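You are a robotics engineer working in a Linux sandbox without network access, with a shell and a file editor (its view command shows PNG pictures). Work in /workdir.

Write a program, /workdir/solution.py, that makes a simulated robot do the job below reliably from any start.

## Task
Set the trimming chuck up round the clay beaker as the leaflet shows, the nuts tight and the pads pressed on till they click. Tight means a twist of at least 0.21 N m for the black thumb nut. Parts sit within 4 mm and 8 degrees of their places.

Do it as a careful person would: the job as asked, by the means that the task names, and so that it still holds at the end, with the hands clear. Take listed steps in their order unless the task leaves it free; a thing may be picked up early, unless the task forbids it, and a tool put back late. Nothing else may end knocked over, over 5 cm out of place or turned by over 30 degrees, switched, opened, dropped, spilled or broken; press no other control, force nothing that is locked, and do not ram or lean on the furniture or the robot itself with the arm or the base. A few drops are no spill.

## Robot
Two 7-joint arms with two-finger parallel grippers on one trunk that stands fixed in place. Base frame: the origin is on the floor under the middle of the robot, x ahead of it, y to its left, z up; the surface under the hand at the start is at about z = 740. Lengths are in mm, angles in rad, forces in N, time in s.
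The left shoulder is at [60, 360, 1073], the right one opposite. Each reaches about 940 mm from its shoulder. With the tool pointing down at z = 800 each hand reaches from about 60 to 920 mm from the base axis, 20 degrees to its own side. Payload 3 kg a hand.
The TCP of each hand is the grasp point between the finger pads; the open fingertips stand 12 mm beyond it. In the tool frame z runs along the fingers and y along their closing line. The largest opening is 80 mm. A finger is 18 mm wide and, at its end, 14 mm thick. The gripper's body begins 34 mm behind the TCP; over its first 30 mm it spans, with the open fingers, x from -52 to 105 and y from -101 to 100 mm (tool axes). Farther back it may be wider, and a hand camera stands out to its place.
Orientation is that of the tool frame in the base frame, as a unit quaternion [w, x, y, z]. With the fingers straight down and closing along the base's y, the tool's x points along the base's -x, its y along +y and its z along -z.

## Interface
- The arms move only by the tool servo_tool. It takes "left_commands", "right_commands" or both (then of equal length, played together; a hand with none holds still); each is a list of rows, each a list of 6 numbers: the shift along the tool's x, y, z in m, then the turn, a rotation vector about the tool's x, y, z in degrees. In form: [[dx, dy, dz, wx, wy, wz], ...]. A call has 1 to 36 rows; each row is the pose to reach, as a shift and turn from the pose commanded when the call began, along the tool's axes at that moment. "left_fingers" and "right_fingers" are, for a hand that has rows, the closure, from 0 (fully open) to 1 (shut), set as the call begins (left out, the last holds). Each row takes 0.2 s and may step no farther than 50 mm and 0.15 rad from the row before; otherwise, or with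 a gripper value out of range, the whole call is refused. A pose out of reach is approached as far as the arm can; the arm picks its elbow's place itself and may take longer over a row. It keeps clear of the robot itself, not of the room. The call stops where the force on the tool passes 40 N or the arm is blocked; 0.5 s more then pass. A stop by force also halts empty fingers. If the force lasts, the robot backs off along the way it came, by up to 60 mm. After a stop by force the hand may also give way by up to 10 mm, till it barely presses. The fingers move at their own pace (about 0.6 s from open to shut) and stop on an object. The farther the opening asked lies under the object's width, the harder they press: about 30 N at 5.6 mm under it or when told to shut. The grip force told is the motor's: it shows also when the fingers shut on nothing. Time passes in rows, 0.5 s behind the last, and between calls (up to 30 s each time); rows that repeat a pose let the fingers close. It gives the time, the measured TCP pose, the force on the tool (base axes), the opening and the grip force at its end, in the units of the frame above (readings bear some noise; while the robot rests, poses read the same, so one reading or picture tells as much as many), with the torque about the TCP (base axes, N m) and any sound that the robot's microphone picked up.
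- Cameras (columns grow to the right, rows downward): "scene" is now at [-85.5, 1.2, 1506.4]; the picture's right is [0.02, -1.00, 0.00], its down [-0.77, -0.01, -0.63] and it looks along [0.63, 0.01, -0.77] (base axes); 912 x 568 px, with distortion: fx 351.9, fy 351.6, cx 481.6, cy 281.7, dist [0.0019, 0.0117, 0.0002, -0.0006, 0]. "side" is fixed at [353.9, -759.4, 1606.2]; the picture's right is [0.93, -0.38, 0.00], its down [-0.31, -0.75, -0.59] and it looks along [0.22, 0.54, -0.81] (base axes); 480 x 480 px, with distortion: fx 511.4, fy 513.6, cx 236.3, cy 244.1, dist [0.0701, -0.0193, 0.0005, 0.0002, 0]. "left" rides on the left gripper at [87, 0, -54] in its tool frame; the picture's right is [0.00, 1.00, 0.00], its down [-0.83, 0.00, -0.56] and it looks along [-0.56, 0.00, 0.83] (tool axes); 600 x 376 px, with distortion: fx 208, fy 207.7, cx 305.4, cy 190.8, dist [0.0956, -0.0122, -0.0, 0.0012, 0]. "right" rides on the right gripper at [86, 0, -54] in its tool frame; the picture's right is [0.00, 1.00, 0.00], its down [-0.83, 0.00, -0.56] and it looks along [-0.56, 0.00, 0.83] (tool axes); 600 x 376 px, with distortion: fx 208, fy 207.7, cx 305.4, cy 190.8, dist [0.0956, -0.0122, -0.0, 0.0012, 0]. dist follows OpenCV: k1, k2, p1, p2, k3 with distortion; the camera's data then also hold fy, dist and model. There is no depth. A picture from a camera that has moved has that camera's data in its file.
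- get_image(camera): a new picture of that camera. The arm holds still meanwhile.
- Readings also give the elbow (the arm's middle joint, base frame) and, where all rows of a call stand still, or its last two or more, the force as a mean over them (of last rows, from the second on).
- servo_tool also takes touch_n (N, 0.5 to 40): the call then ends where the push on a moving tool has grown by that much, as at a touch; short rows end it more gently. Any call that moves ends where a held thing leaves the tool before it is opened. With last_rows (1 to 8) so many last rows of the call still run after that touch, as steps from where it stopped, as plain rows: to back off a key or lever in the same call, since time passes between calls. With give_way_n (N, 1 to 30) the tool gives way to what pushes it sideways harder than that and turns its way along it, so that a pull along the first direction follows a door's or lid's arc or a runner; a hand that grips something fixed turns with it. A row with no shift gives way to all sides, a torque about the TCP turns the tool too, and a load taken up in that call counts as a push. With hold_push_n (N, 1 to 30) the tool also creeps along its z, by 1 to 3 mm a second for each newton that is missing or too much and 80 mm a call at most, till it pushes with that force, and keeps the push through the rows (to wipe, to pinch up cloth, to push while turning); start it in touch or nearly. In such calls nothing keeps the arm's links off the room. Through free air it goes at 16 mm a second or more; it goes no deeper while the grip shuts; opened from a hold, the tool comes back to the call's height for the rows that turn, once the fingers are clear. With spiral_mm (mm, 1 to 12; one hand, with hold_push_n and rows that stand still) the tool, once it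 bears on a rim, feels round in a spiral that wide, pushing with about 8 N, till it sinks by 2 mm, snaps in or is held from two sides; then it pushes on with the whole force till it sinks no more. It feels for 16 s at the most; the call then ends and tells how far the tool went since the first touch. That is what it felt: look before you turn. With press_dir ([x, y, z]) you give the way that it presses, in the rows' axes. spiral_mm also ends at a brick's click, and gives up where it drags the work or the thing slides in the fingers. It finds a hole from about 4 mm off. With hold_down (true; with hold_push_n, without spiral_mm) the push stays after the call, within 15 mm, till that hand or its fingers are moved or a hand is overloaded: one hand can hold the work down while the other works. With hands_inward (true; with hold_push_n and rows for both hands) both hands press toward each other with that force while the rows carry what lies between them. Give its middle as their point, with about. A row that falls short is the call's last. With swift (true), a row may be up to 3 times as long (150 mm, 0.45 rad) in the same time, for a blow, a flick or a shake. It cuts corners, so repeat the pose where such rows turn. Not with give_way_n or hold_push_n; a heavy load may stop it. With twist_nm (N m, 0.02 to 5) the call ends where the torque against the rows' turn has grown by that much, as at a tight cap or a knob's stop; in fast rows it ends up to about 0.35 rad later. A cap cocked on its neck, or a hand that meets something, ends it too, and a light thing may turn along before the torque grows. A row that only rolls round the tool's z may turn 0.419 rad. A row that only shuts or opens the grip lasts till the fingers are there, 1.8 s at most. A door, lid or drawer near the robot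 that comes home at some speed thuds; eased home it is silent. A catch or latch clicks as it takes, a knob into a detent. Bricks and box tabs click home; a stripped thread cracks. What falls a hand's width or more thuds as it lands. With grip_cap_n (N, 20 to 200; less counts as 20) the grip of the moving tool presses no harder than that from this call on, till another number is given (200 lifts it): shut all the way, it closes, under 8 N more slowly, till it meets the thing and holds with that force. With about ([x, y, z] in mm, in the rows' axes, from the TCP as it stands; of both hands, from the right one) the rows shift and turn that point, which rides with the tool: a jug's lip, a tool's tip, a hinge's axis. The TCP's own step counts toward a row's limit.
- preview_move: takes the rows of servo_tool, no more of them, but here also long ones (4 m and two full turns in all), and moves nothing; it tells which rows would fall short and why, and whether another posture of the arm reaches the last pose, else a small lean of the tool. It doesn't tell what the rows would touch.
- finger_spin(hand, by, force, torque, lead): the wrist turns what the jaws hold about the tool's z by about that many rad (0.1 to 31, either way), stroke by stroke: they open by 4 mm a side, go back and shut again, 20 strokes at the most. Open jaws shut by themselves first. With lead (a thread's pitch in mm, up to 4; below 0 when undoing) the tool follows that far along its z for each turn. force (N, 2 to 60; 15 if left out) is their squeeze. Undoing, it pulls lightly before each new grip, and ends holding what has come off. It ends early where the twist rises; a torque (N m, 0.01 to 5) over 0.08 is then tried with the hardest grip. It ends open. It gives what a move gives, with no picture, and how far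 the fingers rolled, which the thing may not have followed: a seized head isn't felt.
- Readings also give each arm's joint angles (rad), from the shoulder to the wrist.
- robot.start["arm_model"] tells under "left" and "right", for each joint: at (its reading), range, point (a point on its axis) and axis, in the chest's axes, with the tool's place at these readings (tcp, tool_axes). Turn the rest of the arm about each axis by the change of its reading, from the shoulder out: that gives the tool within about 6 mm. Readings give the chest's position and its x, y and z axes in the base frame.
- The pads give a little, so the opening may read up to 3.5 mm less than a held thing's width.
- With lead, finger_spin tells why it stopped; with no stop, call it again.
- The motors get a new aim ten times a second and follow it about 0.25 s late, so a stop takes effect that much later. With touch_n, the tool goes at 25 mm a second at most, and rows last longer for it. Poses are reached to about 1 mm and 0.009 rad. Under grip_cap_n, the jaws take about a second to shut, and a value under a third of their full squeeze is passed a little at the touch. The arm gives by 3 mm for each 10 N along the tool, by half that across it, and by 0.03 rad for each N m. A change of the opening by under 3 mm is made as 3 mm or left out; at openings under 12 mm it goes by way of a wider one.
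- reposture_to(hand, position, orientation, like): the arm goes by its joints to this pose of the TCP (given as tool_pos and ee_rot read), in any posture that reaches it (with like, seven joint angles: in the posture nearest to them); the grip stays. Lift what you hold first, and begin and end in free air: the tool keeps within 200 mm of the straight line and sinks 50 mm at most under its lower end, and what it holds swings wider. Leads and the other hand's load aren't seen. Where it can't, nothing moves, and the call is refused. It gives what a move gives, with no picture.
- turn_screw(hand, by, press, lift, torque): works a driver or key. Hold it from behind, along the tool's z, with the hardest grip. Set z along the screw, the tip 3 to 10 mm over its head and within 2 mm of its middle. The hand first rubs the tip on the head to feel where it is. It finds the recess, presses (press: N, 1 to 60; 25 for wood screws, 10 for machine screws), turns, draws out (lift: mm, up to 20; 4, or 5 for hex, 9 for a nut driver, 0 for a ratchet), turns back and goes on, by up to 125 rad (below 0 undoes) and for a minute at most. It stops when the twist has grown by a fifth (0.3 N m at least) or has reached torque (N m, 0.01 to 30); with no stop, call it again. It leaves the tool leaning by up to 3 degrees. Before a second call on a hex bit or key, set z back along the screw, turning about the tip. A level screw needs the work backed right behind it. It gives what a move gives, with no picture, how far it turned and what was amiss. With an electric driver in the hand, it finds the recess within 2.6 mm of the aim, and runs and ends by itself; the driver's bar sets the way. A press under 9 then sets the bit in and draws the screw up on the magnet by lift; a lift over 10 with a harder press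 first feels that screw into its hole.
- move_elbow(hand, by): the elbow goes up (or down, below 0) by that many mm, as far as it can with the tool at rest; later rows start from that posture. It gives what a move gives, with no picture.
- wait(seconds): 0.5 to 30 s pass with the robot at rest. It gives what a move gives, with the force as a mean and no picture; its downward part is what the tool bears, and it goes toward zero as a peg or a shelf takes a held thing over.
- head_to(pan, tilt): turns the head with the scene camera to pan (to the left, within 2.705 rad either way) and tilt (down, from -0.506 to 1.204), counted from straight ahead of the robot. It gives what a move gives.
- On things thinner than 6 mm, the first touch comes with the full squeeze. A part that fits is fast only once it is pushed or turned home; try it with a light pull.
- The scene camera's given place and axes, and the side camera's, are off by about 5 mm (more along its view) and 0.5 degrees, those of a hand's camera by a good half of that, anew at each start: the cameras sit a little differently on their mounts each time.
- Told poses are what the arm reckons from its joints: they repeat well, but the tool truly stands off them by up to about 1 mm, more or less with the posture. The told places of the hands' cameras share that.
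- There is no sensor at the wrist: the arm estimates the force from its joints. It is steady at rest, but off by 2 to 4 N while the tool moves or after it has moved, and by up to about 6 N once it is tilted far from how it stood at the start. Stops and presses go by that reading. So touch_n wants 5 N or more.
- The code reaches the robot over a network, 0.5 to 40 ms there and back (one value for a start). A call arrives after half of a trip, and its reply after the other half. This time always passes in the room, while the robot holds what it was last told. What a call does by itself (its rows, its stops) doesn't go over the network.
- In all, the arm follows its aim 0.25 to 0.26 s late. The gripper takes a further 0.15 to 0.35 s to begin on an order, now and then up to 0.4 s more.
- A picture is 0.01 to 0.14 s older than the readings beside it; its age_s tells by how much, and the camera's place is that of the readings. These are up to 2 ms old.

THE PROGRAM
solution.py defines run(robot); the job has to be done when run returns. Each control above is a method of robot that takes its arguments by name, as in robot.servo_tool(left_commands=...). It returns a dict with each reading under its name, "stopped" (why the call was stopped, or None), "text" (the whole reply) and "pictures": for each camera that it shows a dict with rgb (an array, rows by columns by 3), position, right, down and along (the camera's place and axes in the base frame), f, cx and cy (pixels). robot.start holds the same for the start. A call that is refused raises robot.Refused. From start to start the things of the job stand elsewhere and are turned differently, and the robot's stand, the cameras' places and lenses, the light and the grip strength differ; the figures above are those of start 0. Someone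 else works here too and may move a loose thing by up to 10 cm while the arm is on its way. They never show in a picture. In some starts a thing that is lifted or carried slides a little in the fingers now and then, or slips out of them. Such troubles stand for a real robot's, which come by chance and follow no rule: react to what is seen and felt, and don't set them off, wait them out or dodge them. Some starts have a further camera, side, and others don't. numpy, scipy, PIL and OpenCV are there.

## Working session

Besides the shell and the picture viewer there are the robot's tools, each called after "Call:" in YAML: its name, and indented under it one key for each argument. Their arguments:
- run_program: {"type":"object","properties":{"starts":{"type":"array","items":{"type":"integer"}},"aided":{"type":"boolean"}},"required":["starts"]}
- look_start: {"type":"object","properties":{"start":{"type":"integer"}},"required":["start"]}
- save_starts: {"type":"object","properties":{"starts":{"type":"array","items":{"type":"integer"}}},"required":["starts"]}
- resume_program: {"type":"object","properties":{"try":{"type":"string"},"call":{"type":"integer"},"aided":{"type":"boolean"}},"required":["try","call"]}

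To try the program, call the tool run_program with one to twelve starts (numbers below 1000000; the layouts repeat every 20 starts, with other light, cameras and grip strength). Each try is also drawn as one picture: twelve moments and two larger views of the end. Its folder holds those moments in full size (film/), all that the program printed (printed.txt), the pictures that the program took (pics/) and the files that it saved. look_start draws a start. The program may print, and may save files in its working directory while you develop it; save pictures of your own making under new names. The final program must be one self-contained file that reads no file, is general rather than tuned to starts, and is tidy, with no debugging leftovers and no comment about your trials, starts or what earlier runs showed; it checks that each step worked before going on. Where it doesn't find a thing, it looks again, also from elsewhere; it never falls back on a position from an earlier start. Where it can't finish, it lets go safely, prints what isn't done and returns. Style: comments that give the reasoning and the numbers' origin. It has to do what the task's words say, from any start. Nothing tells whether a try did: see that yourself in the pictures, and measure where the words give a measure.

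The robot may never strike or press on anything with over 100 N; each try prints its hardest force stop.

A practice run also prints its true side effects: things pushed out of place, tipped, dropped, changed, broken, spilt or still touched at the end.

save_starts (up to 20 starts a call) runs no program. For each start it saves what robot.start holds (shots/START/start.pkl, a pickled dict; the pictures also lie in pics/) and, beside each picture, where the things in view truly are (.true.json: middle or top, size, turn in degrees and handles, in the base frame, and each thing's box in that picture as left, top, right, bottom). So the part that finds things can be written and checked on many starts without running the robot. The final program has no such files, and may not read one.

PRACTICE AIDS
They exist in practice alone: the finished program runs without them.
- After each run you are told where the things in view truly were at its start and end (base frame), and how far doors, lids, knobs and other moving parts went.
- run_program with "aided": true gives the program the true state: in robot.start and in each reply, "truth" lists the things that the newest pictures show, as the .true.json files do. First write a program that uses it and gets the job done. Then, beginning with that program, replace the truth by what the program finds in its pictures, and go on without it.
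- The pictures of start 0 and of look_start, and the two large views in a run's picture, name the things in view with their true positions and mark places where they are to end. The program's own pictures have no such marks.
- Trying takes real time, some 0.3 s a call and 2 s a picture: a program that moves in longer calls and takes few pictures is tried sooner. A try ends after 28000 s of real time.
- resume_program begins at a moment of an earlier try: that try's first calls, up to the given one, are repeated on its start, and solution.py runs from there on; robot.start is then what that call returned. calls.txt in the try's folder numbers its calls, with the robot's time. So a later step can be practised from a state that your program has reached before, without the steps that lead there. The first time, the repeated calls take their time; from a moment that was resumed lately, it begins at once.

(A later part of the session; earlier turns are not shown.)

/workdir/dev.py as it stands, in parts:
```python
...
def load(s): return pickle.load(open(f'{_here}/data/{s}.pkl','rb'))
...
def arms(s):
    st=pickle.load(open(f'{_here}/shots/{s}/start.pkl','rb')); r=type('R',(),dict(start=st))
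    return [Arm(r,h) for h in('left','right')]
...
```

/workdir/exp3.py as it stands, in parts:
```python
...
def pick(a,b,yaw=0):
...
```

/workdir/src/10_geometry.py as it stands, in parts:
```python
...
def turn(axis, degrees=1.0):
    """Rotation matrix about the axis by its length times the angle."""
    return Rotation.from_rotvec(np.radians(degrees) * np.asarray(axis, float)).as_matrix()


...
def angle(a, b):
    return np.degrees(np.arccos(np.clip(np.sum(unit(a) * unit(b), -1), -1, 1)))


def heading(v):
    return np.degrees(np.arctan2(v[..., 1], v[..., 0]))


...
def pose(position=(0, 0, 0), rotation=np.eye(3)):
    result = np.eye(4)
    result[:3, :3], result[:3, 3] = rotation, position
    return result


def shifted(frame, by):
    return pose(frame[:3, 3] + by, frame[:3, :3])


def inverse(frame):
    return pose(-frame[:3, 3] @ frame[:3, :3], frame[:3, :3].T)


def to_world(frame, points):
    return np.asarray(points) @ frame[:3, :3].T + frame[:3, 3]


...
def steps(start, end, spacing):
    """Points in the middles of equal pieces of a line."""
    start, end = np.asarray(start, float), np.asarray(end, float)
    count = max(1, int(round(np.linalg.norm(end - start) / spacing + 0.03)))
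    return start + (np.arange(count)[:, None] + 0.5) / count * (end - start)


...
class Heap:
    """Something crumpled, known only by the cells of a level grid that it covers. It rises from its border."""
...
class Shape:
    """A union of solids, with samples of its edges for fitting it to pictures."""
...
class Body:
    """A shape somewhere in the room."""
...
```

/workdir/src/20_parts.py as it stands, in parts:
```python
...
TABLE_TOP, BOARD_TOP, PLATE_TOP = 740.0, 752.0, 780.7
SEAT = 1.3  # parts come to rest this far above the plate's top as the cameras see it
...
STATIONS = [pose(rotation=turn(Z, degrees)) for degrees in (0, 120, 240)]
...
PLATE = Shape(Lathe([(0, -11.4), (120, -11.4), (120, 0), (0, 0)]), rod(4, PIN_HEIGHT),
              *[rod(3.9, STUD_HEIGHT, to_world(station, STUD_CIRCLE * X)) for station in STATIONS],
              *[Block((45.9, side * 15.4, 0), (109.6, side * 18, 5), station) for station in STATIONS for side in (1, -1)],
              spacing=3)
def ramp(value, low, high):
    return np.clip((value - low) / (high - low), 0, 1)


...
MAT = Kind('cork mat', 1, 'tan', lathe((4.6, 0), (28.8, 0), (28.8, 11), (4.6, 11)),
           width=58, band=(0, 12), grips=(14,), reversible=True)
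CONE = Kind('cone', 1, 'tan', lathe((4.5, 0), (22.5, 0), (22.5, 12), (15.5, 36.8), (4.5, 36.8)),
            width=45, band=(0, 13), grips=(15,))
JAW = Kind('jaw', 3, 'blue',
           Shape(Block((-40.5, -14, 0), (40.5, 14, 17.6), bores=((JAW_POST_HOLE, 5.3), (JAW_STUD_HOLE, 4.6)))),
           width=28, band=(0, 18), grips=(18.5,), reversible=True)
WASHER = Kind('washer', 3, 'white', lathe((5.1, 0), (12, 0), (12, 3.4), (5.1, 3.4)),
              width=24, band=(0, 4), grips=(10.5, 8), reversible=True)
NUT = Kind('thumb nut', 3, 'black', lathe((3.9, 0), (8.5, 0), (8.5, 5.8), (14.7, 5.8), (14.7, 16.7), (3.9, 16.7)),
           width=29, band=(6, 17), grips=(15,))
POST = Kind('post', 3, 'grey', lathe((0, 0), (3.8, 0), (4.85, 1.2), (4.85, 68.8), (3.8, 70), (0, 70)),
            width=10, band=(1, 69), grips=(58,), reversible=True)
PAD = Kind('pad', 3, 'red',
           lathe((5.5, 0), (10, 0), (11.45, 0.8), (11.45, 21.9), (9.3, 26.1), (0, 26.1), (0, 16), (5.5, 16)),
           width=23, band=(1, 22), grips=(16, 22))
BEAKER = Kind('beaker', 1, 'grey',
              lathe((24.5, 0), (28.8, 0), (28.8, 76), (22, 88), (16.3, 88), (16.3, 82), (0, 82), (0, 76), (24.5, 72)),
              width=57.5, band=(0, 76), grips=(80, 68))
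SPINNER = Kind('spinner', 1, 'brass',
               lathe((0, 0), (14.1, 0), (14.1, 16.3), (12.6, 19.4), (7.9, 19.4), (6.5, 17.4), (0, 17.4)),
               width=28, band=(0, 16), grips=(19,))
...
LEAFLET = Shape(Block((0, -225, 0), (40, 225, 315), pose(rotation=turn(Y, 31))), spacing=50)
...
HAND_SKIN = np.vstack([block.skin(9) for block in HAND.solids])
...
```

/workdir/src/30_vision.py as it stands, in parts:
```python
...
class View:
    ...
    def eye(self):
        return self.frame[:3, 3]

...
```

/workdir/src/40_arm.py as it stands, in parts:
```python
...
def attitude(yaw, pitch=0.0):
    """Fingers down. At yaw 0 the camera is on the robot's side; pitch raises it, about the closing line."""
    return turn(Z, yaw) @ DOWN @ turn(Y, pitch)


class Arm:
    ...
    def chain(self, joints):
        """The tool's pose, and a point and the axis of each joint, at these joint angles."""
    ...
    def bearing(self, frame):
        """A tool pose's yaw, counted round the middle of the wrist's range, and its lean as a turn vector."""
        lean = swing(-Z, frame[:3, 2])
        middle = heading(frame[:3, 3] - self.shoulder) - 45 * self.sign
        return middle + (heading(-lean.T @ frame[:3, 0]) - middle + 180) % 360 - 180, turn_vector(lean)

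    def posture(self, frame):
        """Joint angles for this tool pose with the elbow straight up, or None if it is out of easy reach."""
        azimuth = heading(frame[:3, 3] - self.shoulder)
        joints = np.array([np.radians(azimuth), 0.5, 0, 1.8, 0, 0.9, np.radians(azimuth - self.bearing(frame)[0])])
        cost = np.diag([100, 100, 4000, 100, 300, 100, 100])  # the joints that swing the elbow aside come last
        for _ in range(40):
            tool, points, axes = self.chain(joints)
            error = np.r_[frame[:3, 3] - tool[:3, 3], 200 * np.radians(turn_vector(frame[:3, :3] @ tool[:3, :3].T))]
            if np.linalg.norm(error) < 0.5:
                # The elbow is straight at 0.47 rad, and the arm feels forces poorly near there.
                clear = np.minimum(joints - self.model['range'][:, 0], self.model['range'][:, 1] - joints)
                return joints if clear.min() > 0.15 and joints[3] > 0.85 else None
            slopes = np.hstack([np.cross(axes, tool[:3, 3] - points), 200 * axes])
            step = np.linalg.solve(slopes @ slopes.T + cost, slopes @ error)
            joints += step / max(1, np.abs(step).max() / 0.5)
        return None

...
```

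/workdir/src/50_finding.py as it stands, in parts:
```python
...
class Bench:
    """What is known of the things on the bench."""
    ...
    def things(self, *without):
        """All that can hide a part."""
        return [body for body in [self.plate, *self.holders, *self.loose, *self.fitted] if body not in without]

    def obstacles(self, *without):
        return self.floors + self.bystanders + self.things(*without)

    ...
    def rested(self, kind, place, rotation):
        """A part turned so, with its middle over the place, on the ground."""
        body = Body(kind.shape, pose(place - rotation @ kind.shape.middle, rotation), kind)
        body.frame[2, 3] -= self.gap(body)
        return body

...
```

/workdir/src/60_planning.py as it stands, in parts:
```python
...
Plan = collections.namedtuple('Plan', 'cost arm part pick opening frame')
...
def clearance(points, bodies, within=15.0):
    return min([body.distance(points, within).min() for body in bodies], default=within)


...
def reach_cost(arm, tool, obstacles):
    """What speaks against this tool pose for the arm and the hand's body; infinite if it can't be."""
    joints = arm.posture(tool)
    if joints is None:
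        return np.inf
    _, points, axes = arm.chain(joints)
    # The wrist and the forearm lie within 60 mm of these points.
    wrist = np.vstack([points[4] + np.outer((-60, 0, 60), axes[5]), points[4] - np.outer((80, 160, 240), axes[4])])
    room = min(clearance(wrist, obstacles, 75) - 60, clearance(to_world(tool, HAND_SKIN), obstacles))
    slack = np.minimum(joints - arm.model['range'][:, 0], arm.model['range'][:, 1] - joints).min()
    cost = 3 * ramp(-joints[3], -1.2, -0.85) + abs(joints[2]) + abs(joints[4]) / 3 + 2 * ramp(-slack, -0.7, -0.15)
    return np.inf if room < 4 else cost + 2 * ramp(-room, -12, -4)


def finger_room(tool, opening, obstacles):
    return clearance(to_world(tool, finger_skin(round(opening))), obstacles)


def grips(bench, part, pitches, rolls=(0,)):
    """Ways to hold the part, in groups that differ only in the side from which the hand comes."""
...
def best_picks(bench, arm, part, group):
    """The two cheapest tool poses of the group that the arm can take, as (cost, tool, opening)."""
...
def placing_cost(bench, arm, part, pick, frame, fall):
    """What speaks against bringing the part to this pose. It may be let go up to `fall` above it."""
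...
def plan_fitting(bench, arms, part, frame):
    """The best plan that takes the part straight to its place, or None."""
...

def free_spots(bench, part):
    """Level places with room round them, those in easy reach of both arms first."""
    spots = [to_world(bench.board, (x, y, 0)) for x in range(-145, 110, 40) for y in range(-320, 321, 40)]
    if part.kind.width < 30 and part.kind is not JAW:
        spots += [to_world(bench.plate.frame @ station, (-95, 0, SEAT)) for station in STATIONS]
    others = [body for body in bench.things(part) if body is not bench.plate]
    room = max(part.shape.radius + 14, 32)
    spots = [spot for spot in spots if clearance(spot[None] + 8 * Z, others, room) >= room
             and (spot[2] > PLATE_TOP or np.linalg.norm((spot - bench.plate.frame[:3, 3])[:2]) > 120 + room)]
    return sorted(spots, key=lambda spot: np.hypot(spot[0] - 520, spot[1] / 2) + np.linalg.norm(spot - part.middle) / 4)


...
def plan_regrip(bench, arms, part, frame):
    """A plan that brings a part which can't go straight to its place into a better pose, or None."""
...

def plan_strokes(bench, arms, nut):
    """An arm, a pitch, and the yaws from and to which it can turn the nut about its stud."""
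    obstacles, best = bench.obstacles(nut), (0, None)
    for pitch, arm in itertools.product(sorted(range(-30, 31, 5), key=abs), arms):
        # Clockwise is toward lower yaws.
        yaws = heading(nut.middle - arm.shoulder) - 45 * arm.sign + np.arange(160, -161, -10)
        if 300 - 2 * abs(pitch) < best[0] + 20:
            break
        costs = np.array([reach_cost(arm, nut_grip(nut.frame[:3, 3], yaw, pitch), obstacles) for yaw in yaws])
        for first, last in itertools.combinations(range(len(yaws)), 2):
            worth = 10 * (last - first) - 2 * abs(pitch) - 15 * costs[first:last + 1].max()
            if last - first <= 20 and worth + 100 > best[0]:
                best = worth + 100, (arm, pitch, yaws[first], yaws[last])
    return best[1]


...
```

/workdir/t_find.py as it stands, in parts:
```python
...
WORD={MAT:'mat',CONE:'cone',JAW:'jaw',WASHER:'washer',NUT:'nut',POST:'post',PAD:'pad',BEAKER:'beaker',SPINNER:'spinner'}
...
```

View /workdir/start0/pics/000_side.png

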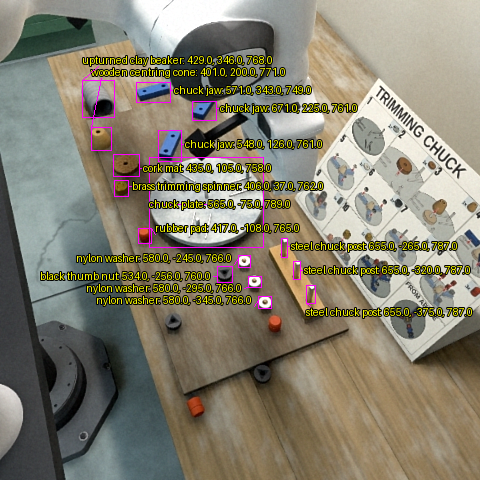

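```bash
cd /workdir && export OMP_NUM_THREADS=1 OPENBLAS_NUM_THREADS=1 && python - <<'E'
import re
p='src/40_arm.py'; s=open(p).read()
s=s.replace("""        joints = np.array([np.radians(azimuth), 0.5, 0, 1.8, 0, 0.9, np.radians(azimuth - self.bearing(frame)[0])])
""","""        first, last = -self.sign * np.radians([azimuth, azimuth - self.bearing(frame)[0]])  # the arms are mirror images
        joints = np.array([first, 0.5, 0, 1.8, 0, 0.9, last])
""")
open(p,'w').write(s)
E
cat > t_plan.py <<'E'
from t_find import *
KW={w:k for k,w in WORD.items()}
def cached(s):
    c=pickle.load(open(f'data/bench{s}.pkl','rb')); B=Bench(Body(PLATE,c['plate']))
    for n,x in c['by']:
        if n=='leaflet': B.bystanders.append(Body(LEAFLET,x))
        else: h=Heap.__new__(Heap); h.__dict__=x; B.bystanders.append(Body(Shape(h),np.eye(4)))
    B.loose=[Body(KW[w].shape,f,KW[w]) for w,f in c['loose']]
    return B
def desc(p): return f'{p.arm.side[0]}{p.cost:.0f}' + (f'(b{angle((inverse(p.part.frame)@p.pick)[:3,2],-Z):.0f},l{angle(p.pick[:3,2],-Z):.0f})' if angle(p.pick[:3,2],-Z)>4 or angle((inverse(p.part.frame)@p.pick)[:3,2],-Z)>4 else '')
if __name__=='__main__':
  for s in map(int,sys.argv[1:]):
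    B=cached(s); A=arms(s); out=''
    P=B.plate.frame; t0=time.time()
    st=lambda r,z:[P@S@pose((r,0,SEAT+z)) for S in STATIONS]
    for k,fs in((MAT,st(0,0)[:1]),(CONE,st(0,12)[:1]),(JAW,st(71.8,0)),(WASHER,st(94.3,18)),(NUT,st(94.3,29)),(POST,st(42.7,0)),(PAD,st(42.7,54)),(BEAKER,st(0,12)[:1]),(SPINNER,st(0,94)[:1])):
        out+=' '+WORD[k][:3]+':'
        for f in fs:
            for tries in range(4):
                parts=[b for b in B.loose if b.kind is k]
                ps=[p for b in parts if (p:=plan_fitting(B,A,b,f))]
                if ps: break
                p=plan_regrip(B,A,parts[0],f)
                if not p: break
                out+='['+desc(p)+f' to {(p.frame[:3,3]-P[:3,3]).round()} t{angle(p.frame[:3,2],Z):.0f}]'; p.part.frame=p.frame
            if not ps: out+='FAIL,'; b=parts[0]; print(s,WORD[k],b.middle-P[:3,3],b.axis)
            else: p=min(ps,key=lambda p:p.cost); out+=desc(p)+','; b=p.part
            B.loose.remove(b); b.frame=f; B.fitted.append(b)
            if k is NUT:
                b.frame=shifted(f,-7*Z); r=plan_strokes(B,A,b); out+=f'<{r[0].side[0]}{r[1]},{r[2]-r[3]:.0f}>' if r else '<NONE>'
    print(s,f'{time.time()-t0:.0f}s',out,flush=True)
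E
(python t_plan.py 0 1 > tmp/c0.txt 2>&1 &) ; python t_plan.py 2 7 12 > tmp/c1.txt 2>&1; sleep 5; cat tmp/c0.txt tmp/c1.txt
```

```text
0 beaker [-135.12  422.02  -13.32] [-0.1   0.99  0.01]
0 52s  mat:r3, con:r1, jaw:r1,r6(b20,l20),[r2(b33,l33) to [-25. 200. -29.] t0]r2(b5,l5), was:r1,r2,r2, nut:r1,<l0,200>r2,<r0,200>l2,<l0,200> pos:r0,r0,r0, pad:r1,r2,r10(b40,l50), bea:FAIL, spi:r1,
2 cone [-78.58 326.   -10.63] [ 0. -0.  1.]
2 58s  mat:r3(b5,l5), con:FAIL, jaw:[r1(b15,l15) to [-105.  160.  -29.] t0]r1,[l1(b30,l30) to [-25. 200. -29.] t0]r3(b10,l10),l10(b25,l25), was:r1,r2(b5,l5),r1, nut:r1,<l0,200>r1,<r0,200>r2,<r0,200> pos:r0,r0,r0, pad:r0,r1,l2(b5,l5), bea:r3(b20,l20), spi:r1,
7 beaker [ 94.58 438.05 -13.02] [-0.07  1.    0.01]
7 103s  mat:r3(b5,l5), con:r3(b10,l10), jaw:r6(b15,l15),[l3(b25,l25) to [-105.  200.  -29.] t0]r1,[l2(b30,l30) to [-105.  200.  -29.] t0]r1, was:r2(b15,l15),r2(b5,l5),r1, nut:r3(b15,l15),<r-15,150>r1,<r0,200>r1,<r0,200> pos:r0,r0,r1, pad:r1,r1,r10(b45,l44), bea:FAIL, spi:r1,
12 cone [ 18.06 389.67 -16.12] [0.   0.34 0.94]
12 72s  mat:r3, con:FAIL, jaw:r3(b5,l5),r7(b20,l12),[l1(b30,l30) to [ 55. 200. -29.] t0]r2(b10,l10), was:r1,r2,r2(b10,l10), nut:r2,<r0,200>r2(b5,l5),<r0,200>r3(b10,l10),<r0,200> pos:r0,r0,r0, pad:l1(b10,l10),r2,r9(b30,l30), bea:r2, spi:r2,
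```

```bash
cd /workdir && export OMP_NUM_THREADS=1 OPENBLAS_NUM_THREADS=1 && cat tmp/c0.txt | tail -3; python - <<'E'
from t_plan import *
A=arms(0)
for a in A:
    print(a.side,a.shoulder, a.model['axis'].round(2).tolist())
    for p in ((500,0,800),(500,300,800),(500,-300,800),(700,0,800),(800,0,820),(400,400,780)):
        az=heading(np.array(p)-a.shoulder)
        print(p,round(az),[ (y,None if (q:=a.posture(pose(p,attitude(y)))) is None else round(reach_cost(a,pose(p,attitude(y)),[]),1)) for y in (-180,-135,-90,-45,0,45,90,135)])
    print(a.posture(pose((500,0,800),attitude(0))))
E
```

```text
0 52s  mat:r3, con:r1, jaw:r1,r6(b20,l20),[r2(b33,l33) to [-25. 200. -29.] t0]r2(b5,l5), was:r1,r2,r2, nut:r1,<l0,200>r2,<r0,200>l2,<l0,200> pos:r0,r0,r0, pad:r1,r2,r10(b40,l50), bea:FAIL, spi:r1,
1 jaw [ 54.76 200.06 -19.9 ] [0. 0. 1.]
1 207s  mat:r3(b5,l5), con:r5(b20,l20), jaw:l4(b5,l5),[l0(b15,l10) to [ 55. 237. -18.] t18][l0(b18,l1) to [ 55. 197. -18.] t18][l0(b18,l1) to [ 53. 198. -18.] t18][l1(b0,l18) to [ 55. 200. -29.] t0]FAIL,[r1(b30,l30) to [-145.  160.  -29.] t0]r1(b5,l5), was:r6(b25,l25),r2(b5,l5),r1, nut:r5(b30,l11),<l-10,50>r2(b5,l5),<r0,200>r4(b15,l44),<l0,200> pos:r1(b10,l10),r0,r0, pad:r2(b10,l10),r0,r1, bea:l2(b15,l15), spi:r1,
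left [  59.86  359.82 1073.1 ] [[0.0, 0.0, -1.0], [0.38, 0.93, 0.0], [0.08, -0.03, -1.0], [0.45, 0.89, 0.01], [-0.73, 0.37, 0.58], [0.45, 0.89, 0.0], [-0.0, -0.0, 1.0]]
(500, 0, 800) -39 [(-180, np.float64(0.0)), (-135, np.float64(0.0)), (-90, np.float64(0.0)), (-45, np.float64(0.0)), (0, np.float64(0.0)), (45, np.float64(0.3)), (90, None), (135, np.float64(1.1))]
(500, 300, 800) -8 [(-180, np.float64(0.8)), (-135, np.float64(0.8)), (-90, np.float64(0.8)), (-45, np.float64(0.8)), (0, np.float64(0.8)), (45, np.float64(0.8)), (90, np.float64(1.2)), (135, None)]
(500, -300, 800) -56 [(-180, None), (-135, None), (-90, None), (-45, None), (0, None), (45, None), (90, None), (135, None)]
(700, 0, 800) -29 [(-180, np.float64(0.0)), (-135, np.float64(0.0)), (-90, np.float64(0.0)), (-45, np.float64(0.0)), (0, np.float64(0.0)), (45, np.float64(0.0)), (90, None), (135, np.float64(1.7))]
(800, 0, 820) -26 [(-180, None), (-135, None), (-90, None), (-45, None), (0, None), (45, None), (90, None), (135, None)]
(400, 400, 780) 7 [(-180, np.float64(1.9)), (-135, np.float64(1.9)), (-90, np.float64(1.9)), (-45, np.float64(1.9)), (0, np.float64(1.9)), (45, np.float64(1.9)), (90, np.float64(1.9)), (135, None)]
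[ 0.69  0.52 -0.    2.14 -0.    0.49  0.69]
right [  60.14 -360.18 1073.1 ] [[0.0, 0.0, 1.0], [-0.08, 1.0, 0.0], [-0.07, -0.01, 1.0], [-0.11, 0.99, -0.0], [0.89, 0.1, -0.45], [-0.11, 0.99, -0.0], [0.0, 0.0, -1.0]]
(500, 0, 800) 39 [(-180, np.float64(0.0)), (-135, np.float64(1.1)), (-90, None), (-45, np.float64(0.3)), (0, np.float64(0.0)), (45, np.float64(0.0)), (90, np.float64(0.0)), (135, np.float64(0.0))]
(500, 300, 800) 56 [(-180, None), (-135, None), (-90, None), (-45, None), (0, None), (45, None), (90, None), (135, None)]
(500, -300, 800) 8 [(-180, np.float64(0.8)), (-135, None), (-90, np.float64(1.2)), (-45, np.float64(0.8)), (0, np.float64(0.8)), (45, np.float64(0.8)), (90, np.float64(0.8)), (135, np.float64(0.8))]
(700, 0, 800) 29 [(-180, np.float64(0.0)), (-135, np.float64(1.7)), (-90, None), (-45, np.float64(0.0)), (0, np.float64(0.0)), (45, np.float64(0.0)), (90, np.float64(0.0)), (135, np.float64(0.0))]
(800, 0, 820) 26 [(-180, None), (-135, None), (-90, None), (-45, None), (0, None), (45, None), (90, None), (135, None)]
(400, 400, 780) 66 [(-180, None), (-135, None), (-90, None), (-45, None), (0, None), (45, None), (90, None), (135, None)]
[ 0.69  0.52 -0.    2.14 -0.    0.49  0.69]
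```

```bash
cd /workdir && export OMP_NUM_THREADS=1 OPENBLAS_NUM_THREADS=1 && python - <<'E'
from t_plan import *
for s in (0,7):
  B=cached(s); A=arms(s)
  b=[x for x in B.loose if x.kind is BEAKER][0]; print(b.middle,b.axis)
  for base,group in grips(B,b,range(-140,141,10)):
    for cost,tool in group:
        if abs(tool[2,1])>.1 or not 25<angle(tool[:3,2],-Z)<62 or base>12: continue
        a=A[0]; q=a.posture(tool)
        print(round(base,1),tool[:3,3].round(),tool[:3,2].round(2),'cam',round(tool[2,0],2),None if q is None else q.round(1),round(finger_room(tool,69,B.things(b)+B.bystanders+B.floors[1:]),1),round(clearance(to_world(tool,HAND_SKIN),B.obstacles()),1),reach_cost(a,tool,B.obstacles()))
E
```

```text
[430.53 346.14 767.8 ] [-0.1   0.99  0.01]
3.1 [427. 385. 768.] [ 0.09 -0.86 -0.51] cam 0.86 [-0.5  0.5  0.   2.5  1.1  1.1  0.2] 15.0 7.2 inf
3.1 [427. 385. 768.] [ 0.09 -0.86 -0.51] cam -0.86 [-0.5  0.5  0.   2.5  1.1  1.1 -2.9] 15.0 -34.5 inf
3.7 [428. 373. 768.] [ 0.09 -0.86 -0.51] cam 0.86 [-0.5  0.5  0.   2.5  1.2  1.1  0.2] 15.0 7.1 inf
3.7 [428. 373. 768.] [ 0.09 -0.86 -0.51] cam -0.86 [-0.5  0.5  0.   2.5  1.2  1.1 -3. ] 15.0 -34.6 inf
5.5 [427. 385. 768.] [ 0.08 -0.76 -0.65] cam 0.76 [-0.4  0.4  0.   2.5  1.2  0.9  0.2] 15.0 13.9 inf
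5.5 [427. 385. 768.] [ 0.08 -0.76 -0.65] cam -0.76 [-0.4  0.4  0.   2.5  1.2  0.9 -2.9] 15.0 -16.0 inf
6.1 [428. 373. 768.] [ 0.08 -0.76 -0.65] cam 0.76 [-0.4  0.4  0.   2.5  1.2  0.9  0.2] 15.0 7.4 inf
6.1 [428. 373. 768.] [ 0.08 -0.76 -0.65] cam -0.76 [-0.4  0.4  0.   2.5  1.2  0.9 -2.9] 15.0 -16.1 inf
8.7 [427. 385. 768.] [ 0.06 -0.63 -0.77] cam 0.64 [-0.3  0.4  0.   2.6  1.2  0.7  0.3] 15.0 13.2 inf
8.7 [427. 385. 768.] [ 0.06 -0.63 -0.77] cam -0.64 [-0.3  0.4  0.   2.6  1.2  0.7 -2.8] 15.0 2.1 inf
9.3 [428. 373. 768.] [ 0.06 -0.63 -0.77] cam 0.64 [-0.3  0.4  0.   2.6  1.2  0.7  0.3] 15.0 6.4 inf
9.3 [428. 373. 768.] [ 0.06 -0.63 -0.77] cam -0.64 [-0.3  0.4  0.   2.6  1.2  0.7 -2.8] 15.0 2.0 inf
[809.54 362.75 767.72] [-0.07  1.    0.01]
3.1 [807. 402. 768.] [ 0.06 -0.86 -0.51] cam 0.86 None 15.0 -2.1 inf
3.1 [807. 402. 768.] [ 0.06 -0.86 -0.51] cam -0.86 None 15.0 -34.5 inf
3.7 [808. 390. 768.] [ 0.06 -0.86 -0.51] cam 0.86 [-0.3  1.3  0.1  0.9  1.   1.4  1. ] 15.0 4.9 inf
3.7 [808. 390. 768.] [ 0.06 -0.86 -0.51] cam -0.86 [-0.3  1.3  0.1  0.9  1.   1.4 -2.2] 15.0 -34.7 inf
5.5 [807. 402. 768.] [ 0.05 -0.76 -0.65] cam 0.76 [-0.3  1.2  0.1  1.   0.8  1.3  1. ] 15.0 11.4 inf
5.5 [807. 402. 768.] [ 0.05 -0.76 -0.65] cam -0.76 [-0.3  1.2  0.1  1.   0.8  1.3 -2.2] 15.0 -24.4 inf
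6.1 [808. 390. 768.] [ 0.05 -0.76 -0.65] cam 0.76 [-0.2  1.2  0.1  1.   0.9  1.3  1. ] 15.0 7.4 inf
6.1 [808. 390. 768.] [ 0.05 -0.76 -0.65] cam -0.76 [-0.2  1.2  0.1  1.   0.9  1.3 -2.2] 15.0 -23.7 inf
8.7 [807. 401. 768.] [ 0.04 -0.63 -0.77] cam 0.64 [-0.2  1.2  0.   1.1  0.7  1.1  1.1] 15.0 13.2 inf
8.7 [807. 401. 768.] [ 0.04 -0.63 -0.77] cam -0.64 [-0.2  1.2  0.   1.1  0.7  1.1 -2.1] 15.0 -10.5 inf
9.3 [808. 389. 768.] [ 0.04 -0.63 -0.77] cam 0.64 [-0.2  1.2  0.   1.1  0.7  1.1  1.1] 15.0 6.4 inf
9.3 [808. 389. 768.] [ 0.04 -0.63 -0.77] cam -0.64 [-0.2  1.2  0.   1.1  0.7  1.1 -2.1] 15.0 -13.4 inf
```

```bash
cd /workdir && export OMP_NUM_THREADS=1 OPENBLAS_NUM_THREADS=1 && python - <<'E'
from t_plan import *
B=cached(0); A=arms(0)
for a in A:
    t,p,ax=a.chain(a.posture(pose((500,-a.sign*-360,800),attitude(0))) )
    print(np.hstack([p,ax]))
b=[x for x in B.loose if x.kind is BEAKER][0]
for base,group in grips(B,b,[50]):
    for cost,tool in group:
        if abs(tool[2,1])<.1:
            a=A[0]; _,points,axes=a.chain(a.posture(tool))
            print(np.vstack([points[4] + np.outer((-60, 0, 60), axes[5]), points[4] - np.outer((80, 160, 240), axes[4])])); break
    break
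E
```

```text
[[  59.86  359.82 1073.1     0.      0.     -1.  ]
 [  59.86  359.82 1073.1    -0.      1.      0.  ]
 [ 148.1   359.83 1376.57   -0.28   -0.     -0.96]
 [ 227.29  359.88 1353.47   -0.      1.     -0.  ]
 [ 411.73  359.98 1006.75   -0.27   -0.      0.96]
 [ 411.73  359.98 1006.75   -0.      1.      0.  ]
 [ 499.76  359.96  899.77    0.      0.      1.  ]]
[[  60.14 -360.18 1073.1     0.      0.      1.  ]
 [  60.14 -360.18 1073.1    -0.      1.      0.  ]
 [ 148.23 -360.13 1376.57    0.28    0.      0.96]
 [ 227.49 -360.13 1353.52   -0.      1.      0.  ]
 [ 411.84 -360.1  1006.72    0.27    0.     -0.96]
 [ 411.84 -360.1  1006.72   -0.      1.     -0.  ]
 [ 499.85 -360.    899.77   -0.      0.     -1.  ]]
[[451.78 440.21 992.72]
 [393.47 448.4  981.21]
 [335.15 456.59 969.7 ]
 [409.35 451.33 902.85]
 [425.22 454.25 824.5 ]
 [441.1  457.17 746.15]]
```

```bash
cd /workdir && export OMP_NUM_THREADS=1 OPENBLAS_NUM_THREADS=1 && python - <<'E'
p='src/60_planning.py'; s=open(p).read()
s=s.replace("""    wrist = np.vstack([points[4] + np.outer((-60, 0, 60), axes[5]), points[4] - np.outer((80, 160, 240), axes[4])])
""","""    wrist = np.vstack([points[4] + np.outer((-50, 0, 50), axes[5]), steps(points[4], points[3], 80)])
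""")
s=s.replace("""    cost = 3 * ramp(-joints[3], -1.2, -0.85) + abs(joints[2]) + abs(joints[4]) / 3 + 2 * ramp(-slack, -0.7, -0.15)
    return np.inf if room < 4 else cost + 2 * ramp(-room, -12, -4)
""","""    cost = 2 * ramp(-joints[3], -1.2, -0.85) + abs(joints[2]) + abs(joints[4]) / 3 + 2 * ramp(-slack, -0.5, -0.15)
    across = ramp(-arm.sign * tool[1, 3], 0, 400)  # toward the other arm, which waits on its own side
    return np.inf if room < 4 else cost + 2 * across + 2 * ramp(-room, -12, -4)
""")
a=s.index('def free_spots'); b=s.index('def plan_strokes')
s=s[:a]+'''def free_spots(bench, part, shunned):
    """Level places with room round them, away from the shunned things; roomy ones in easy reach first."""
    spots = [to_world(bench.board, (x, y, 0)) for x in range(-145, 110, 40) for y in range(-320, 321, 40)]
    if part.kind.width < 30 and part.kind is not JAW:
        spots += [to_world(bench.plate.frame @ station, (-95, 0, SEAT)) for station in STATIONS]
    others, ranked = [body for body in bench.things(part) if body is not bench.plate], []
    for spot in spots:
        room = clearance(spot[None] + 8 * Z, others, 90)
        if spot[2] < PLATE_TOP:
            room = min(room, np.linalg.norm((spot - bench.plate.middle)[:2]) - 120)
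        if room > max(part.shape.radius + 14, 32) and clearance(spot[None], shunned, 130) >= 130:
            ranked.append((np.hypot(spot[0] - 520, spot[1] / 2) + np.linalg.norm(spot - part.middle) / 4 - 2 * room, spot))
    return [spot for _, spot in sorted(ranked, key=lambda pair: pair[0])]


def plans_to_lay_down(bench, arm, part, pick, opening, attitudes, spots):
    """Plans that put the part, held so, on one of the spots in one of these attitudes, turned as suits the arm."""
    for spot in spots[:6] + [spot for spot in spots[6:] if spot[2] > PLATE_TOP]:
        frames = [bench.rested(part.kind, spot, turn(Z, yaw) @ rotation).frame
                  for rotation in attitudes for yaw in range(0, 360, 30)]
        costs = [placing_cost(bench, arm, part, pick, frame, 0) for frame in frames]
        yield from (Plan(costs[i], arm, part, pick, opening, frames[i]) for i in np.argsort(costs)[:4] if costs[i] < 5)


def plans_to_shift(bench, arms, part, attitudes, rolls=(0,), shunned=()):
    """Plans that take the part up and put it on a free spot in one of these attitudes."""
    spots = free_spots(bench, part, shunned)
    picks = [(base + cost, arm, pick, opening) for base, group in grips(bench, part, range(-140, 141, 10), rolls)
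             for arm in arms for cost, pick, opening in best_picks(bench, arm, part, group)]

    def ease(pick):
        """The turn of the part is best shared evenly between the leans at both ends."""
        leans = [angle((rotation @ part.frame[:3, :3].T @ pick[2][:3, :3])[:, 2], -Z) for rotation in attitudes]
        return (angle(pick[2][:3, 2], -Z) ** 2 + min(leans) ** 2) / 17 ** 2 + pick[0] / 2

    for _, arm, pick, opening in sorted(picks, key=ease)[:8]:
        yield from plans_to_lay_down(bench, arm, part, pick, opening, attitudes, spots)


def plans_to_prepare(bench, arms, parts, frame):
    """Plans for parts that can't go straight to their place: they get a better pose, or more room."""
    upright, lying = [np.eye(3)], [turn(Y, 90)]

    def leads_on(plan, onward):
        before, plan.part.frame = plan.part.frame, plan.frame
        found = onward(plan.part)
        plan.part.frame = before
        return found

    def fits(part):
        return plan_fitting(bench, arms, part, frame) is not None

    def fits_or_stands(part):
        return fits(part) or any(plans_to_shift(bench, arms, part, upright))

    for part in parts:
        if part.kind is not POST:
            plans = itertools.islice(plans_to_shift(bench, arms, part, upright), 8)
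            yield from (plan for plan in plans if leads_on(plan, fits))
    for part in parts:
        neighbours = sorted((body for body in bench.loose if body is not part and body.kind not in (POST, WASHER)),
                            key=lambda body: np.linalg.norm(body.middle - part.middle) - body.shape.radius)
        for other in neighbours:
            if np.linalg.norm(other.middle - part.middle) < 70 + 1.5 * other.shape.radius:
                yield from plans_to_shift(bench, arms, other, upright, shunned=[part])
    for part in parts:
        if angle(part.axis, Z) > 50 and part.kind is not JAW:
            plans = itertools.islice(plans_to_shift(bench, arms, part, lying), 12)
            yield from (plan for plan in plans if leads_on(plan, fits_or_stands))
    # Last, a grip that sits askew will do to bring a part into the open as it is.
    for part in parts:
        yield from plans_to_shift(bench, arms, part, [part.frame[:3, :3]], rolls=(-15, 15))


'''+s[b:]
open(p,'w').write(s)
s=open('t_plan.py').read()
s=s.replace("p=plan_regrip(B,A,parts[0],f)","p=next(plans_to_prepare(B,A,parts,f),None)").replace("out+='['+desc(p)","out+='['+WORD[p.part.kind]+' '+desc(p)")
open('t_plan.py','w').write(s)
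E
(python t_plan.py 0 1 2 3 4 5 6 7 8 9 > tmp/c0.txt 2>&1 &) ; (python t_plan.py 10 11 12 13 14 15 16 17 18 19 > tmp/c1.txt 2>&1 &); cat exp3.py | head -90
```

```text
def truth_body(robot,kind,word,i=0):
    t=[t for t in TR if t['name'].endswith(word)][i]
    return Body(kind.shape,pose((*t['centre'][:2],t['foot_top_z'][0]),turn(Z,t['yaw'] if kind is JAW else 0)),kind)
def travel(a,goal,z=960,**kw):
    up=a.aim.copy(); up[2,3]=max(z,up[2,3]); a.move(up)
    up=goal.copy(); up[2,3]=max(z,goal[2,3]); a.move(up,**kw); a.move(goal)
def park(a): travel(a,pose((330,a.sign*480,1050),DOWN))
def cal(a,c):
    V=[]
    for dx,dy,yaw,w in ((0,20,0,80),(-10,-10,-70*a.sign,40),(-10,0,40*a.sign,8)):
        a.move(pose((c[0]+dx,c[1]+a.sign*dy,890),attitude(yaw)),opening=w); a.play([a.aim]*3); V.append(a.look()); say('cal',a)
    a.mount,pl=calibrate(V,a.mount,Body(PLATE,pose((c[0],c[1],PLATE_TOP))))
    print('mount',strain_of(a.mount,a.told_mount,np.zeros(3)),'plate',pl.frame[:3,3],agreement(pl,V)); return pl
def pick(a,b,yaw=0):
    k=b.kind; V=[]
    g=pose(to_world(b.frame,k.grip*Z),attitude(yaw))
    travel(a,shifted(pose(g[:3,3],attitude(yaw+50*a.sign*-1)),(0,0,70)),opening=80); V.append(a.look())
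    a.move(shifted(g,(0,0,70))); V.append(a.look())
    n=fit(b,V,springs((3,3,.3),(.1,.1,3))); print('seen',k.name,strain_of(n.frame,b.frame,np.zeros(3)),round(agreement(n,V),2))
    g=pose(to_world(n.frame,k.grip*Z),attitude(heading(n.frame[:3,0])+(180 if abs((heading(n.frame[:3,0])-yaw+180)%360-180)>90 else 0) if k is JAW else yaw))
    a.move(shifted(g,(0,0,30)),opening=min(80,k.width+14)); a.move(g,row_shift=10)
    a.grip(0,grip_cap_n=20 if k is BEAKER else 200); say('grip',a)
    held=inverse(a.tool)@n.frame; held[1,3]=0
    a.move(shifted(a.aim,(0,0,30)),row_shift=6)
    return held
def place(a,k,held,pl,rel,rise,yaw,host=None,others=(),touch=7):
    def goal(F):
        T=F@rel
        if k is not JAW:
            G=T@inverse(held); T=T@pose(rotation=turn(Z,yaw-heading(-G[:3,0])))
        return T@inverse(held)
    host=host or pl
    travel(a,shifted(goal(host.frame),(0,0,rise+22)),z=990); v=a.look()
    part=Body(k.shape,v.tool@held,k)
    p2=fit(pl,[v],springs((2,2,.5),(.1,.1,1)),[part,*others]); print('plate',strain_of(p2.frame,pl.frame,np.zeros(3)),round(agreement(p2,[v],[part,*others]),2))
    if host is pl: h2=p2
    else:
        h2=fit(host,[v],springs((1.5,1.5,.3),(.3,.3,2) if host.kind is not POST else (1.5,1.5,.1)),[part,pl,*others]); print('host',strain_of(h2.frame,host.frame,host.shape.middle),round(agreement(h2,[v],[part,pl,*others]),2))
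    pl.frame=p2.frame; host.frame=h2.frame
    n=fit(part,[v],springs((1,.5,1),(.5,1.5,.5),v.tool[:3,:3])); h=inverse(v.tool)@n.frame
    print('held',strain_of(h,held,k.shape.middle),round(agreement(n,[v]),2)); held=h
    g=goal(host.frame); a.move(shifted(g,(0,0,rise+3)),row_shift=10)
    a.move(shifted(g,(0,0,-3)),row_shift=1.5,touch_n=touch); say('touch %.1f'%(a.tool[2,3]-g[2,3]),a)
    return Body(k.shape,a.tool@held,k)
def release(a,k):
    a.grip(min(80,k.width+10)); a.move(shifted(a.aim,(0,0,60)),row_shift=15)

def run(robot):
    import pickle
    global TR
    TR=pickle.load(open('/workdir/data/5.pkl','rb'))['truth']
    L,R=shim(robot,5)
    for a,m in((L,[2.95,3.37,-2.99,0.3,0.23,0.18]),(R,[2.67,-1.29,-3.11,0.15,-0.07,-0.02])): a.mount=moved(a.mount,np.array(m),a.mount[:3,3])
    pl=Body(PLATE,pose((515,-25,780.7))); post=Body(POST.shape,pose((493.4,-62.4,782)),POST)
    held=pick(R,truth_body(robot,PAD,'pad'),90); pad=place(R,PAD,held,pl,pose((0,0,52)),18,90,host=post)
    print('pad foot',(R.tool@held)[:3,3]); R.look()
    for i in range(12):
        R.play([shifted(R.aim,(0,0,-.5)),shifted(R.aim,(0,0,-1))]+[shifted(R.aim,(0,0,-1))]*2); g=R.aim; say('press',R)
        if R.force[2]>26: break
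        R.aim=shifted(R.aim,(0,0,0))
    R.play([R.aim]*10,hold_push_n=28); say('push',R)
    release(R,PAD); v=R.look(); park(R)
    q=L.posture(L.aim); L.note(robot.reposture_to(hand='left',position=L.aim[:3,3].tolist(),orientation=[0,0,1,0],like=q.tolist())); L.aim=L.tool; say('repost',L); print(L.joints,q)
    held=pick(L,truth_body(robot,BEAKER,'beaker'),0); b=place(L,BEAKER,held,pl,pose((0,0,13.3)),70,-30); release(L,BEAKER)
    held=pick(L,truth_body(robot,SPINNER,'spinner'),-30); place(L,SPINNER,held,pl,pose((0,0,84)),5,-30,host=b); release(L,SPINNER); L.look()
    park(L)
```

```bash
cd /workdir && cut -c1-260 runs/012_start5/printed.txt | head -40; ls runs/012_start5
```

```text
seen pad [-0.07 -0.1   0.    0.    0.   -0.08] 0.71
grip 370.9 [ 469.8 -174.7  768.3] miss [ 0.87  0.4  -0.7  -0.08 -0.08  0.  ] F [-0.1 -1.3  0.6] Tz 0.03 open 19.8 []
plate [-0.18 -0.53 -0.24  0.03 -0.02 -0.18] 0.54
host [-0.79 -0.18 -0.    0.1  -0.86  0.  ] 0.51
held [-0.23 -0.05 -0.03 -0.02  0.3  -0.  ] 0.26
touch 3.5 383.2 [492.6 -61.9 853.8] miss [0. 0. 0. 0. 0. 0.] F [ 0.4 -1.1  0.4] Tz -0.02 open 22.6 ["stopped in row 15 (right hand): the force on the tool changed by as much as was asked; the commanded pose now lies on the row's line, as far along as the tool 
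pad foot [492.85 -62.21 837.5 ]
press 384.5 [492.7 -62.5 853.6] miss [ 0.1  -0.6   0.8   0.16 -0.    0.  ] F [-0.2 -0.4  2.4] Tz 0.07 open 22.6 []
press 385.8 [492.8 -62.2 853.5] miss [0. 0. 0. 0. 0. 0.] F [-0.2 -1.   4.7] Tz -0.02 open 22.6 []
press 387.1 [493.  -61.9 853.6] miss [0.2 0.3 1.1 0.  0.  0. ] F [-0.6 -1.5  6.8] Tz -0.07 open 22.6 []
press 388.4 [493.5 -62.2 853.5] miss [0. 0. 0. 0. 0. 0.] F [-1.3 -1.1  8.3] Tz 0.03 open 22.6 []
press 389.7 [493.4 -61.4 853.4] miss [-0.1   0.8   0.9   0.08 -0.08  0.  ] F [-0.8 -1.7 10.4] Tz 0.02 open 22.6 []
press 391.0 [493.6 -61.4 853.1] miss [0. 0. 0. 0. 0. 0.] F [-0.3 -1.4 12.4] Tz 0.07 open 22.6 []
press 392.3 [493.8 -61.4 853.1] miss [0.2 0.  1.  0.  0.  0. ] F [-0.3 -1.4 12.5] Tz 0.07 open 22.6 []
press 393.6 [494.4 -61.3 853. ] miss [0. 0. 0. 0. 0. 0.] F [-0.1 -1.4 14.1] Tz 0.06 open 22.6 []
press 394.9 [493.6 -61.2 852.2] miss [-0.8   0.1   0.2  -0.16  0.16  0.08] F [-0.9 -1.3 14.9] Tz 0.09 open 22.6 ['heard: snap']
press 396.2 [494.  -61.  852.1] miss [-0.4   0.3   1.1  -0.08  0.24  0.08] F [-2.  -1.4 18.4] Tz 0.09 open 22.6 []
press 397.5 [494.5 -61.2 852.3] miss [0. 0. 0. 0. 0. 0.] F [-2.2 -0.1 20.6] Tz 0.13 open 22.6 []
press 398.8 [494.8 -61.2 852.3] miss [ 0.3   0.    1.   -0.   -0.16 -0.  ] F [-1.5 -0.2 20.2] Tz 0.13 open 22.6 []
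push 401.3 [495.6 -60.7 852.1] miss [ 1.1   0.5   0.8  -0.08 -0.41  0.32] F [-3.  -0.7 29.4] Tz 0.01 open 22.6 []
repost 414.7 [ 329.7  480.9 1050.2] miss [0. 0. 0. 0. 0. 0.] F [-0.1  0.1  0.3] Tz -0.23 open 38.0 []
[-0.4  -0.82 -0.02  2.84 -0.02  1.12 -0.41] [-0.39 -0.81 -0.02  2.83 -0.02  1.13 -0.39]
seen beaker [ 0.32  0.08  0.22 -0.03 -0.02  0.1 ] 0.66
grip 424.6 [417.1 395.9 818.7] miss [ 0.81 -0.22  0.48 -0.23  0.11  0.46] F [0.7 0.7 1. ] Tz 0.16 open 56.6 []
plate [ 0.58  0.43  0.27 -0.02  0.01  0.07] 0.55
held [-0.47  0.18  0.04  0.08 -0.17 -0.  ] 0.68
touch 2.3 443.1 [516.  -25.9 874.8] miss [0. 0. 0. 0. 0. 0.] F [0.7 0.2 0. ] Tz -0.07 open 56.6 ["stopped in row 15 (left hand): the force on the tool changed by as much as was asked; the commanded pose now lies on the row's line, as far along as the tool got"
seen spinner [ 0.49 -0.3   0.01 -0.   -0.    0.02] 0.68
grip 455.2 [370.2  59.5 769.6] miss [-0.29 -0.2  -0.41  0.06  0.22 -0.27] F [-0.1  0.  -0.4] Tz -0.07 open 28.0 []
plate [ 0.18  0.09  0.29 -0.02  0.01  0.17] 0.49
host [-1.01  1.51 -0.32  0.06 -0.33  0.6 ] 0.59
held [-0.54 -0.02 -0.34  0.02  0.12  0.  ] 0.66
touch -2.2 463.7 [513.3 -24.1 895. ] miss [-0.43 -0.41  0.79  0.04 -0.06 -0.27] F [1.5 0.7 2. ] Tz 0.11 open 28.0 []
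calls.txt
film
film.png
pics
printed.txt
solution.py
```

```bash
cd /workdir && cut -c1-170 runs/011_start5/printed.txt | head -48; sed -n '/def run/,$p' exp2.py | cut -c1-200; cat tmp/c0.txt tmp/c1.txt
```

```text
spin 385.3 [ 467.6 -106.8  820.5] miss [0. 0. 0. 0. 0. 0.] F [ 1.  -0.9 -1.5] Tz 0.09 open 45.6 ['fingers rolled: 15.708', 'strokes: 6']
None [ 1.35  0.41 -0.71  2.43  0.61  0.46  2.08]
spin 421.9 [ 468.  -106.5  820.1] miss [0. 0. 0. 0. 0. 0.] F [ 0.2 -1.4 -1. ] Tz -0.02 open 45.6 ['fingers rolled: 3.77', 'strokes: 4', 'stopped: the twist at the wrist r
the twist at the wrist rose to the torque asked for [ 0.57  0.29 -0.01  2.46  0.02  0.38 -0.75]
back 424.1 [ 468.1 -106.5  820.1] miss [ 0.1   0.    0.   -0.08 -0.24  0.  ] F [-0.4 -0.2 -1.5] Tz 0.17 open 45.6 []
grip 425.7 [ 468.  -106.5  820.1] miss [ 0.    0.    0.   -0.08 -0.08 -0.16] F [-0.8 -0.4  0.1] Tz 0.06 open 29.0 []
0 [0.04, -0.19, 0.02] [ 0.   0.  -1.4] [ 0.    0.2   0.   -0.16  0.01  0.03] 28.8 []
1 [-0.2, 0.3, -0.07] [ 2.2  0.2 -1.2] [ 0.    0.1   0.   -0.16  0.01 -0.11] 28.2 []
2 [-0.04, 0.27, -0.06] [ 0.9 -1.4  0.7] [ 0.   -0.1  -0.1  -0.16  0.02 -0.18] 27.6 []
3 [-0.06, 0.48, 0.09] [ 5.4  0.6 -1.4] [ 0.    0.1  -0.1  -0.16  0.02  0.47] 27.2 []
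4 [-0.16, 0.04, 0.36] [ 1.6  1.  -2.1] [ 0.1   0.1  -0.1  -0.16  0.03  0.62] 27.2 []
5 [-0.32, -0.23, 0.19] [ 1.2 -0.1 -1.4] [ 0.1   0.1  -0.1  -0.16  0.03  0.84] 27.2 []
6 [0.47, -0.05, 0.6] [-2.  -2.6  1. ] [ 0.1   0.2  -0.1  -0.16  0.04  0.93] 27.2 []
7 [-0.07, 0.01, 0.38] [ 0.3 -0.3 -2.2] [ 0.1   0.2  -0.1  -0.16  0.04  0.57] 27.2 []
8 [-0.31, -0.21, 0.65] [ 0.  -1.3 -2.2] [ 0.1   0.2  -0.1  -0.05  0.1   0.92] 27.2 []
9 [-0.2, 0.13, 0.51] [ 2.1  2.5 -0.7] [ 0.1   0.3  -0.2  -0.16 -0.2   0.67] 27.8 []
10 [-0.1, 0.05, 0.47] [-0.4 -1.1 -0.3] [-0.1   0.   -0.2   0.    0.    0.52] 28.4 []
11 [-0.06, 0.14, 0.43] [ 1.4 -0.4 -0.1] [ 0.1   0.2  -0.2   0.    0.    0.56] 28.8 []
12 [-0.33, -0.03, 0.41] [ 0.2  1.3 -0.2] [ 0.2   0.3  -0.2   0.04 -0.11  0.54] 29.2 []
13 [-0.12, 0.08, 0.27] [ 1.  -0.2  0.1] [ 0.2   0.3  -0.2   0.03 -0.11  0.44] 29.2 []
14 [-0.09, 0.09, 0.18] [ 0.4  0.7 -0.4] [ 0.4   0.3  -0.2   0.03 -0.11  0.13] 29.2 []
15 [0.07, 0.13, 0.06] [ 0.6 -0.1 -2.7] [ 0.3   0.2  -0.2   0.03 -0.11  0.02] 29.0 []
open 444.2 [ 468.4 -106.3  819.9] miss [ 0.4   0.2  -0.2   0.03 -0.11 -0.12] F [ 0.6  0.  -2.9] Tz 0.07 open 45.0 []
def run(robot):
    L,R=shim(robot,5)
    for i in range(3):
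        R.note(robot.finger_spin(hand='right',by=31,force=15,torque=0.3,lead=1.25)); R.aim=R.tool; say('spin',R); print(R.reply['stopped'],R.joints)
        if R.reply['stopped'] or len(R.reply['text'].split('strokes')[1])>6: break
    R.look()
    R.move(pose(R.aim[:3,3],attitude(90))); R.play([R.aim]*3); say('back',R)
    R.grip(0); say('grip',R)
    for i in range(16):
        n=R.aim@pose(rotation=turn(Z,4)); R.play([n,n,n]); R.aim=n; print(i,R.reply[R.side+'_torque'],R.force,strain_of(R.tool,n,np.zeros(3)),R.opening,[l for l in R.reply['text'].split('\n') if 'soun
    R.grip(45); say('open',R); R.move(shifted(R.aim,(0,0,50))); R.look()
```

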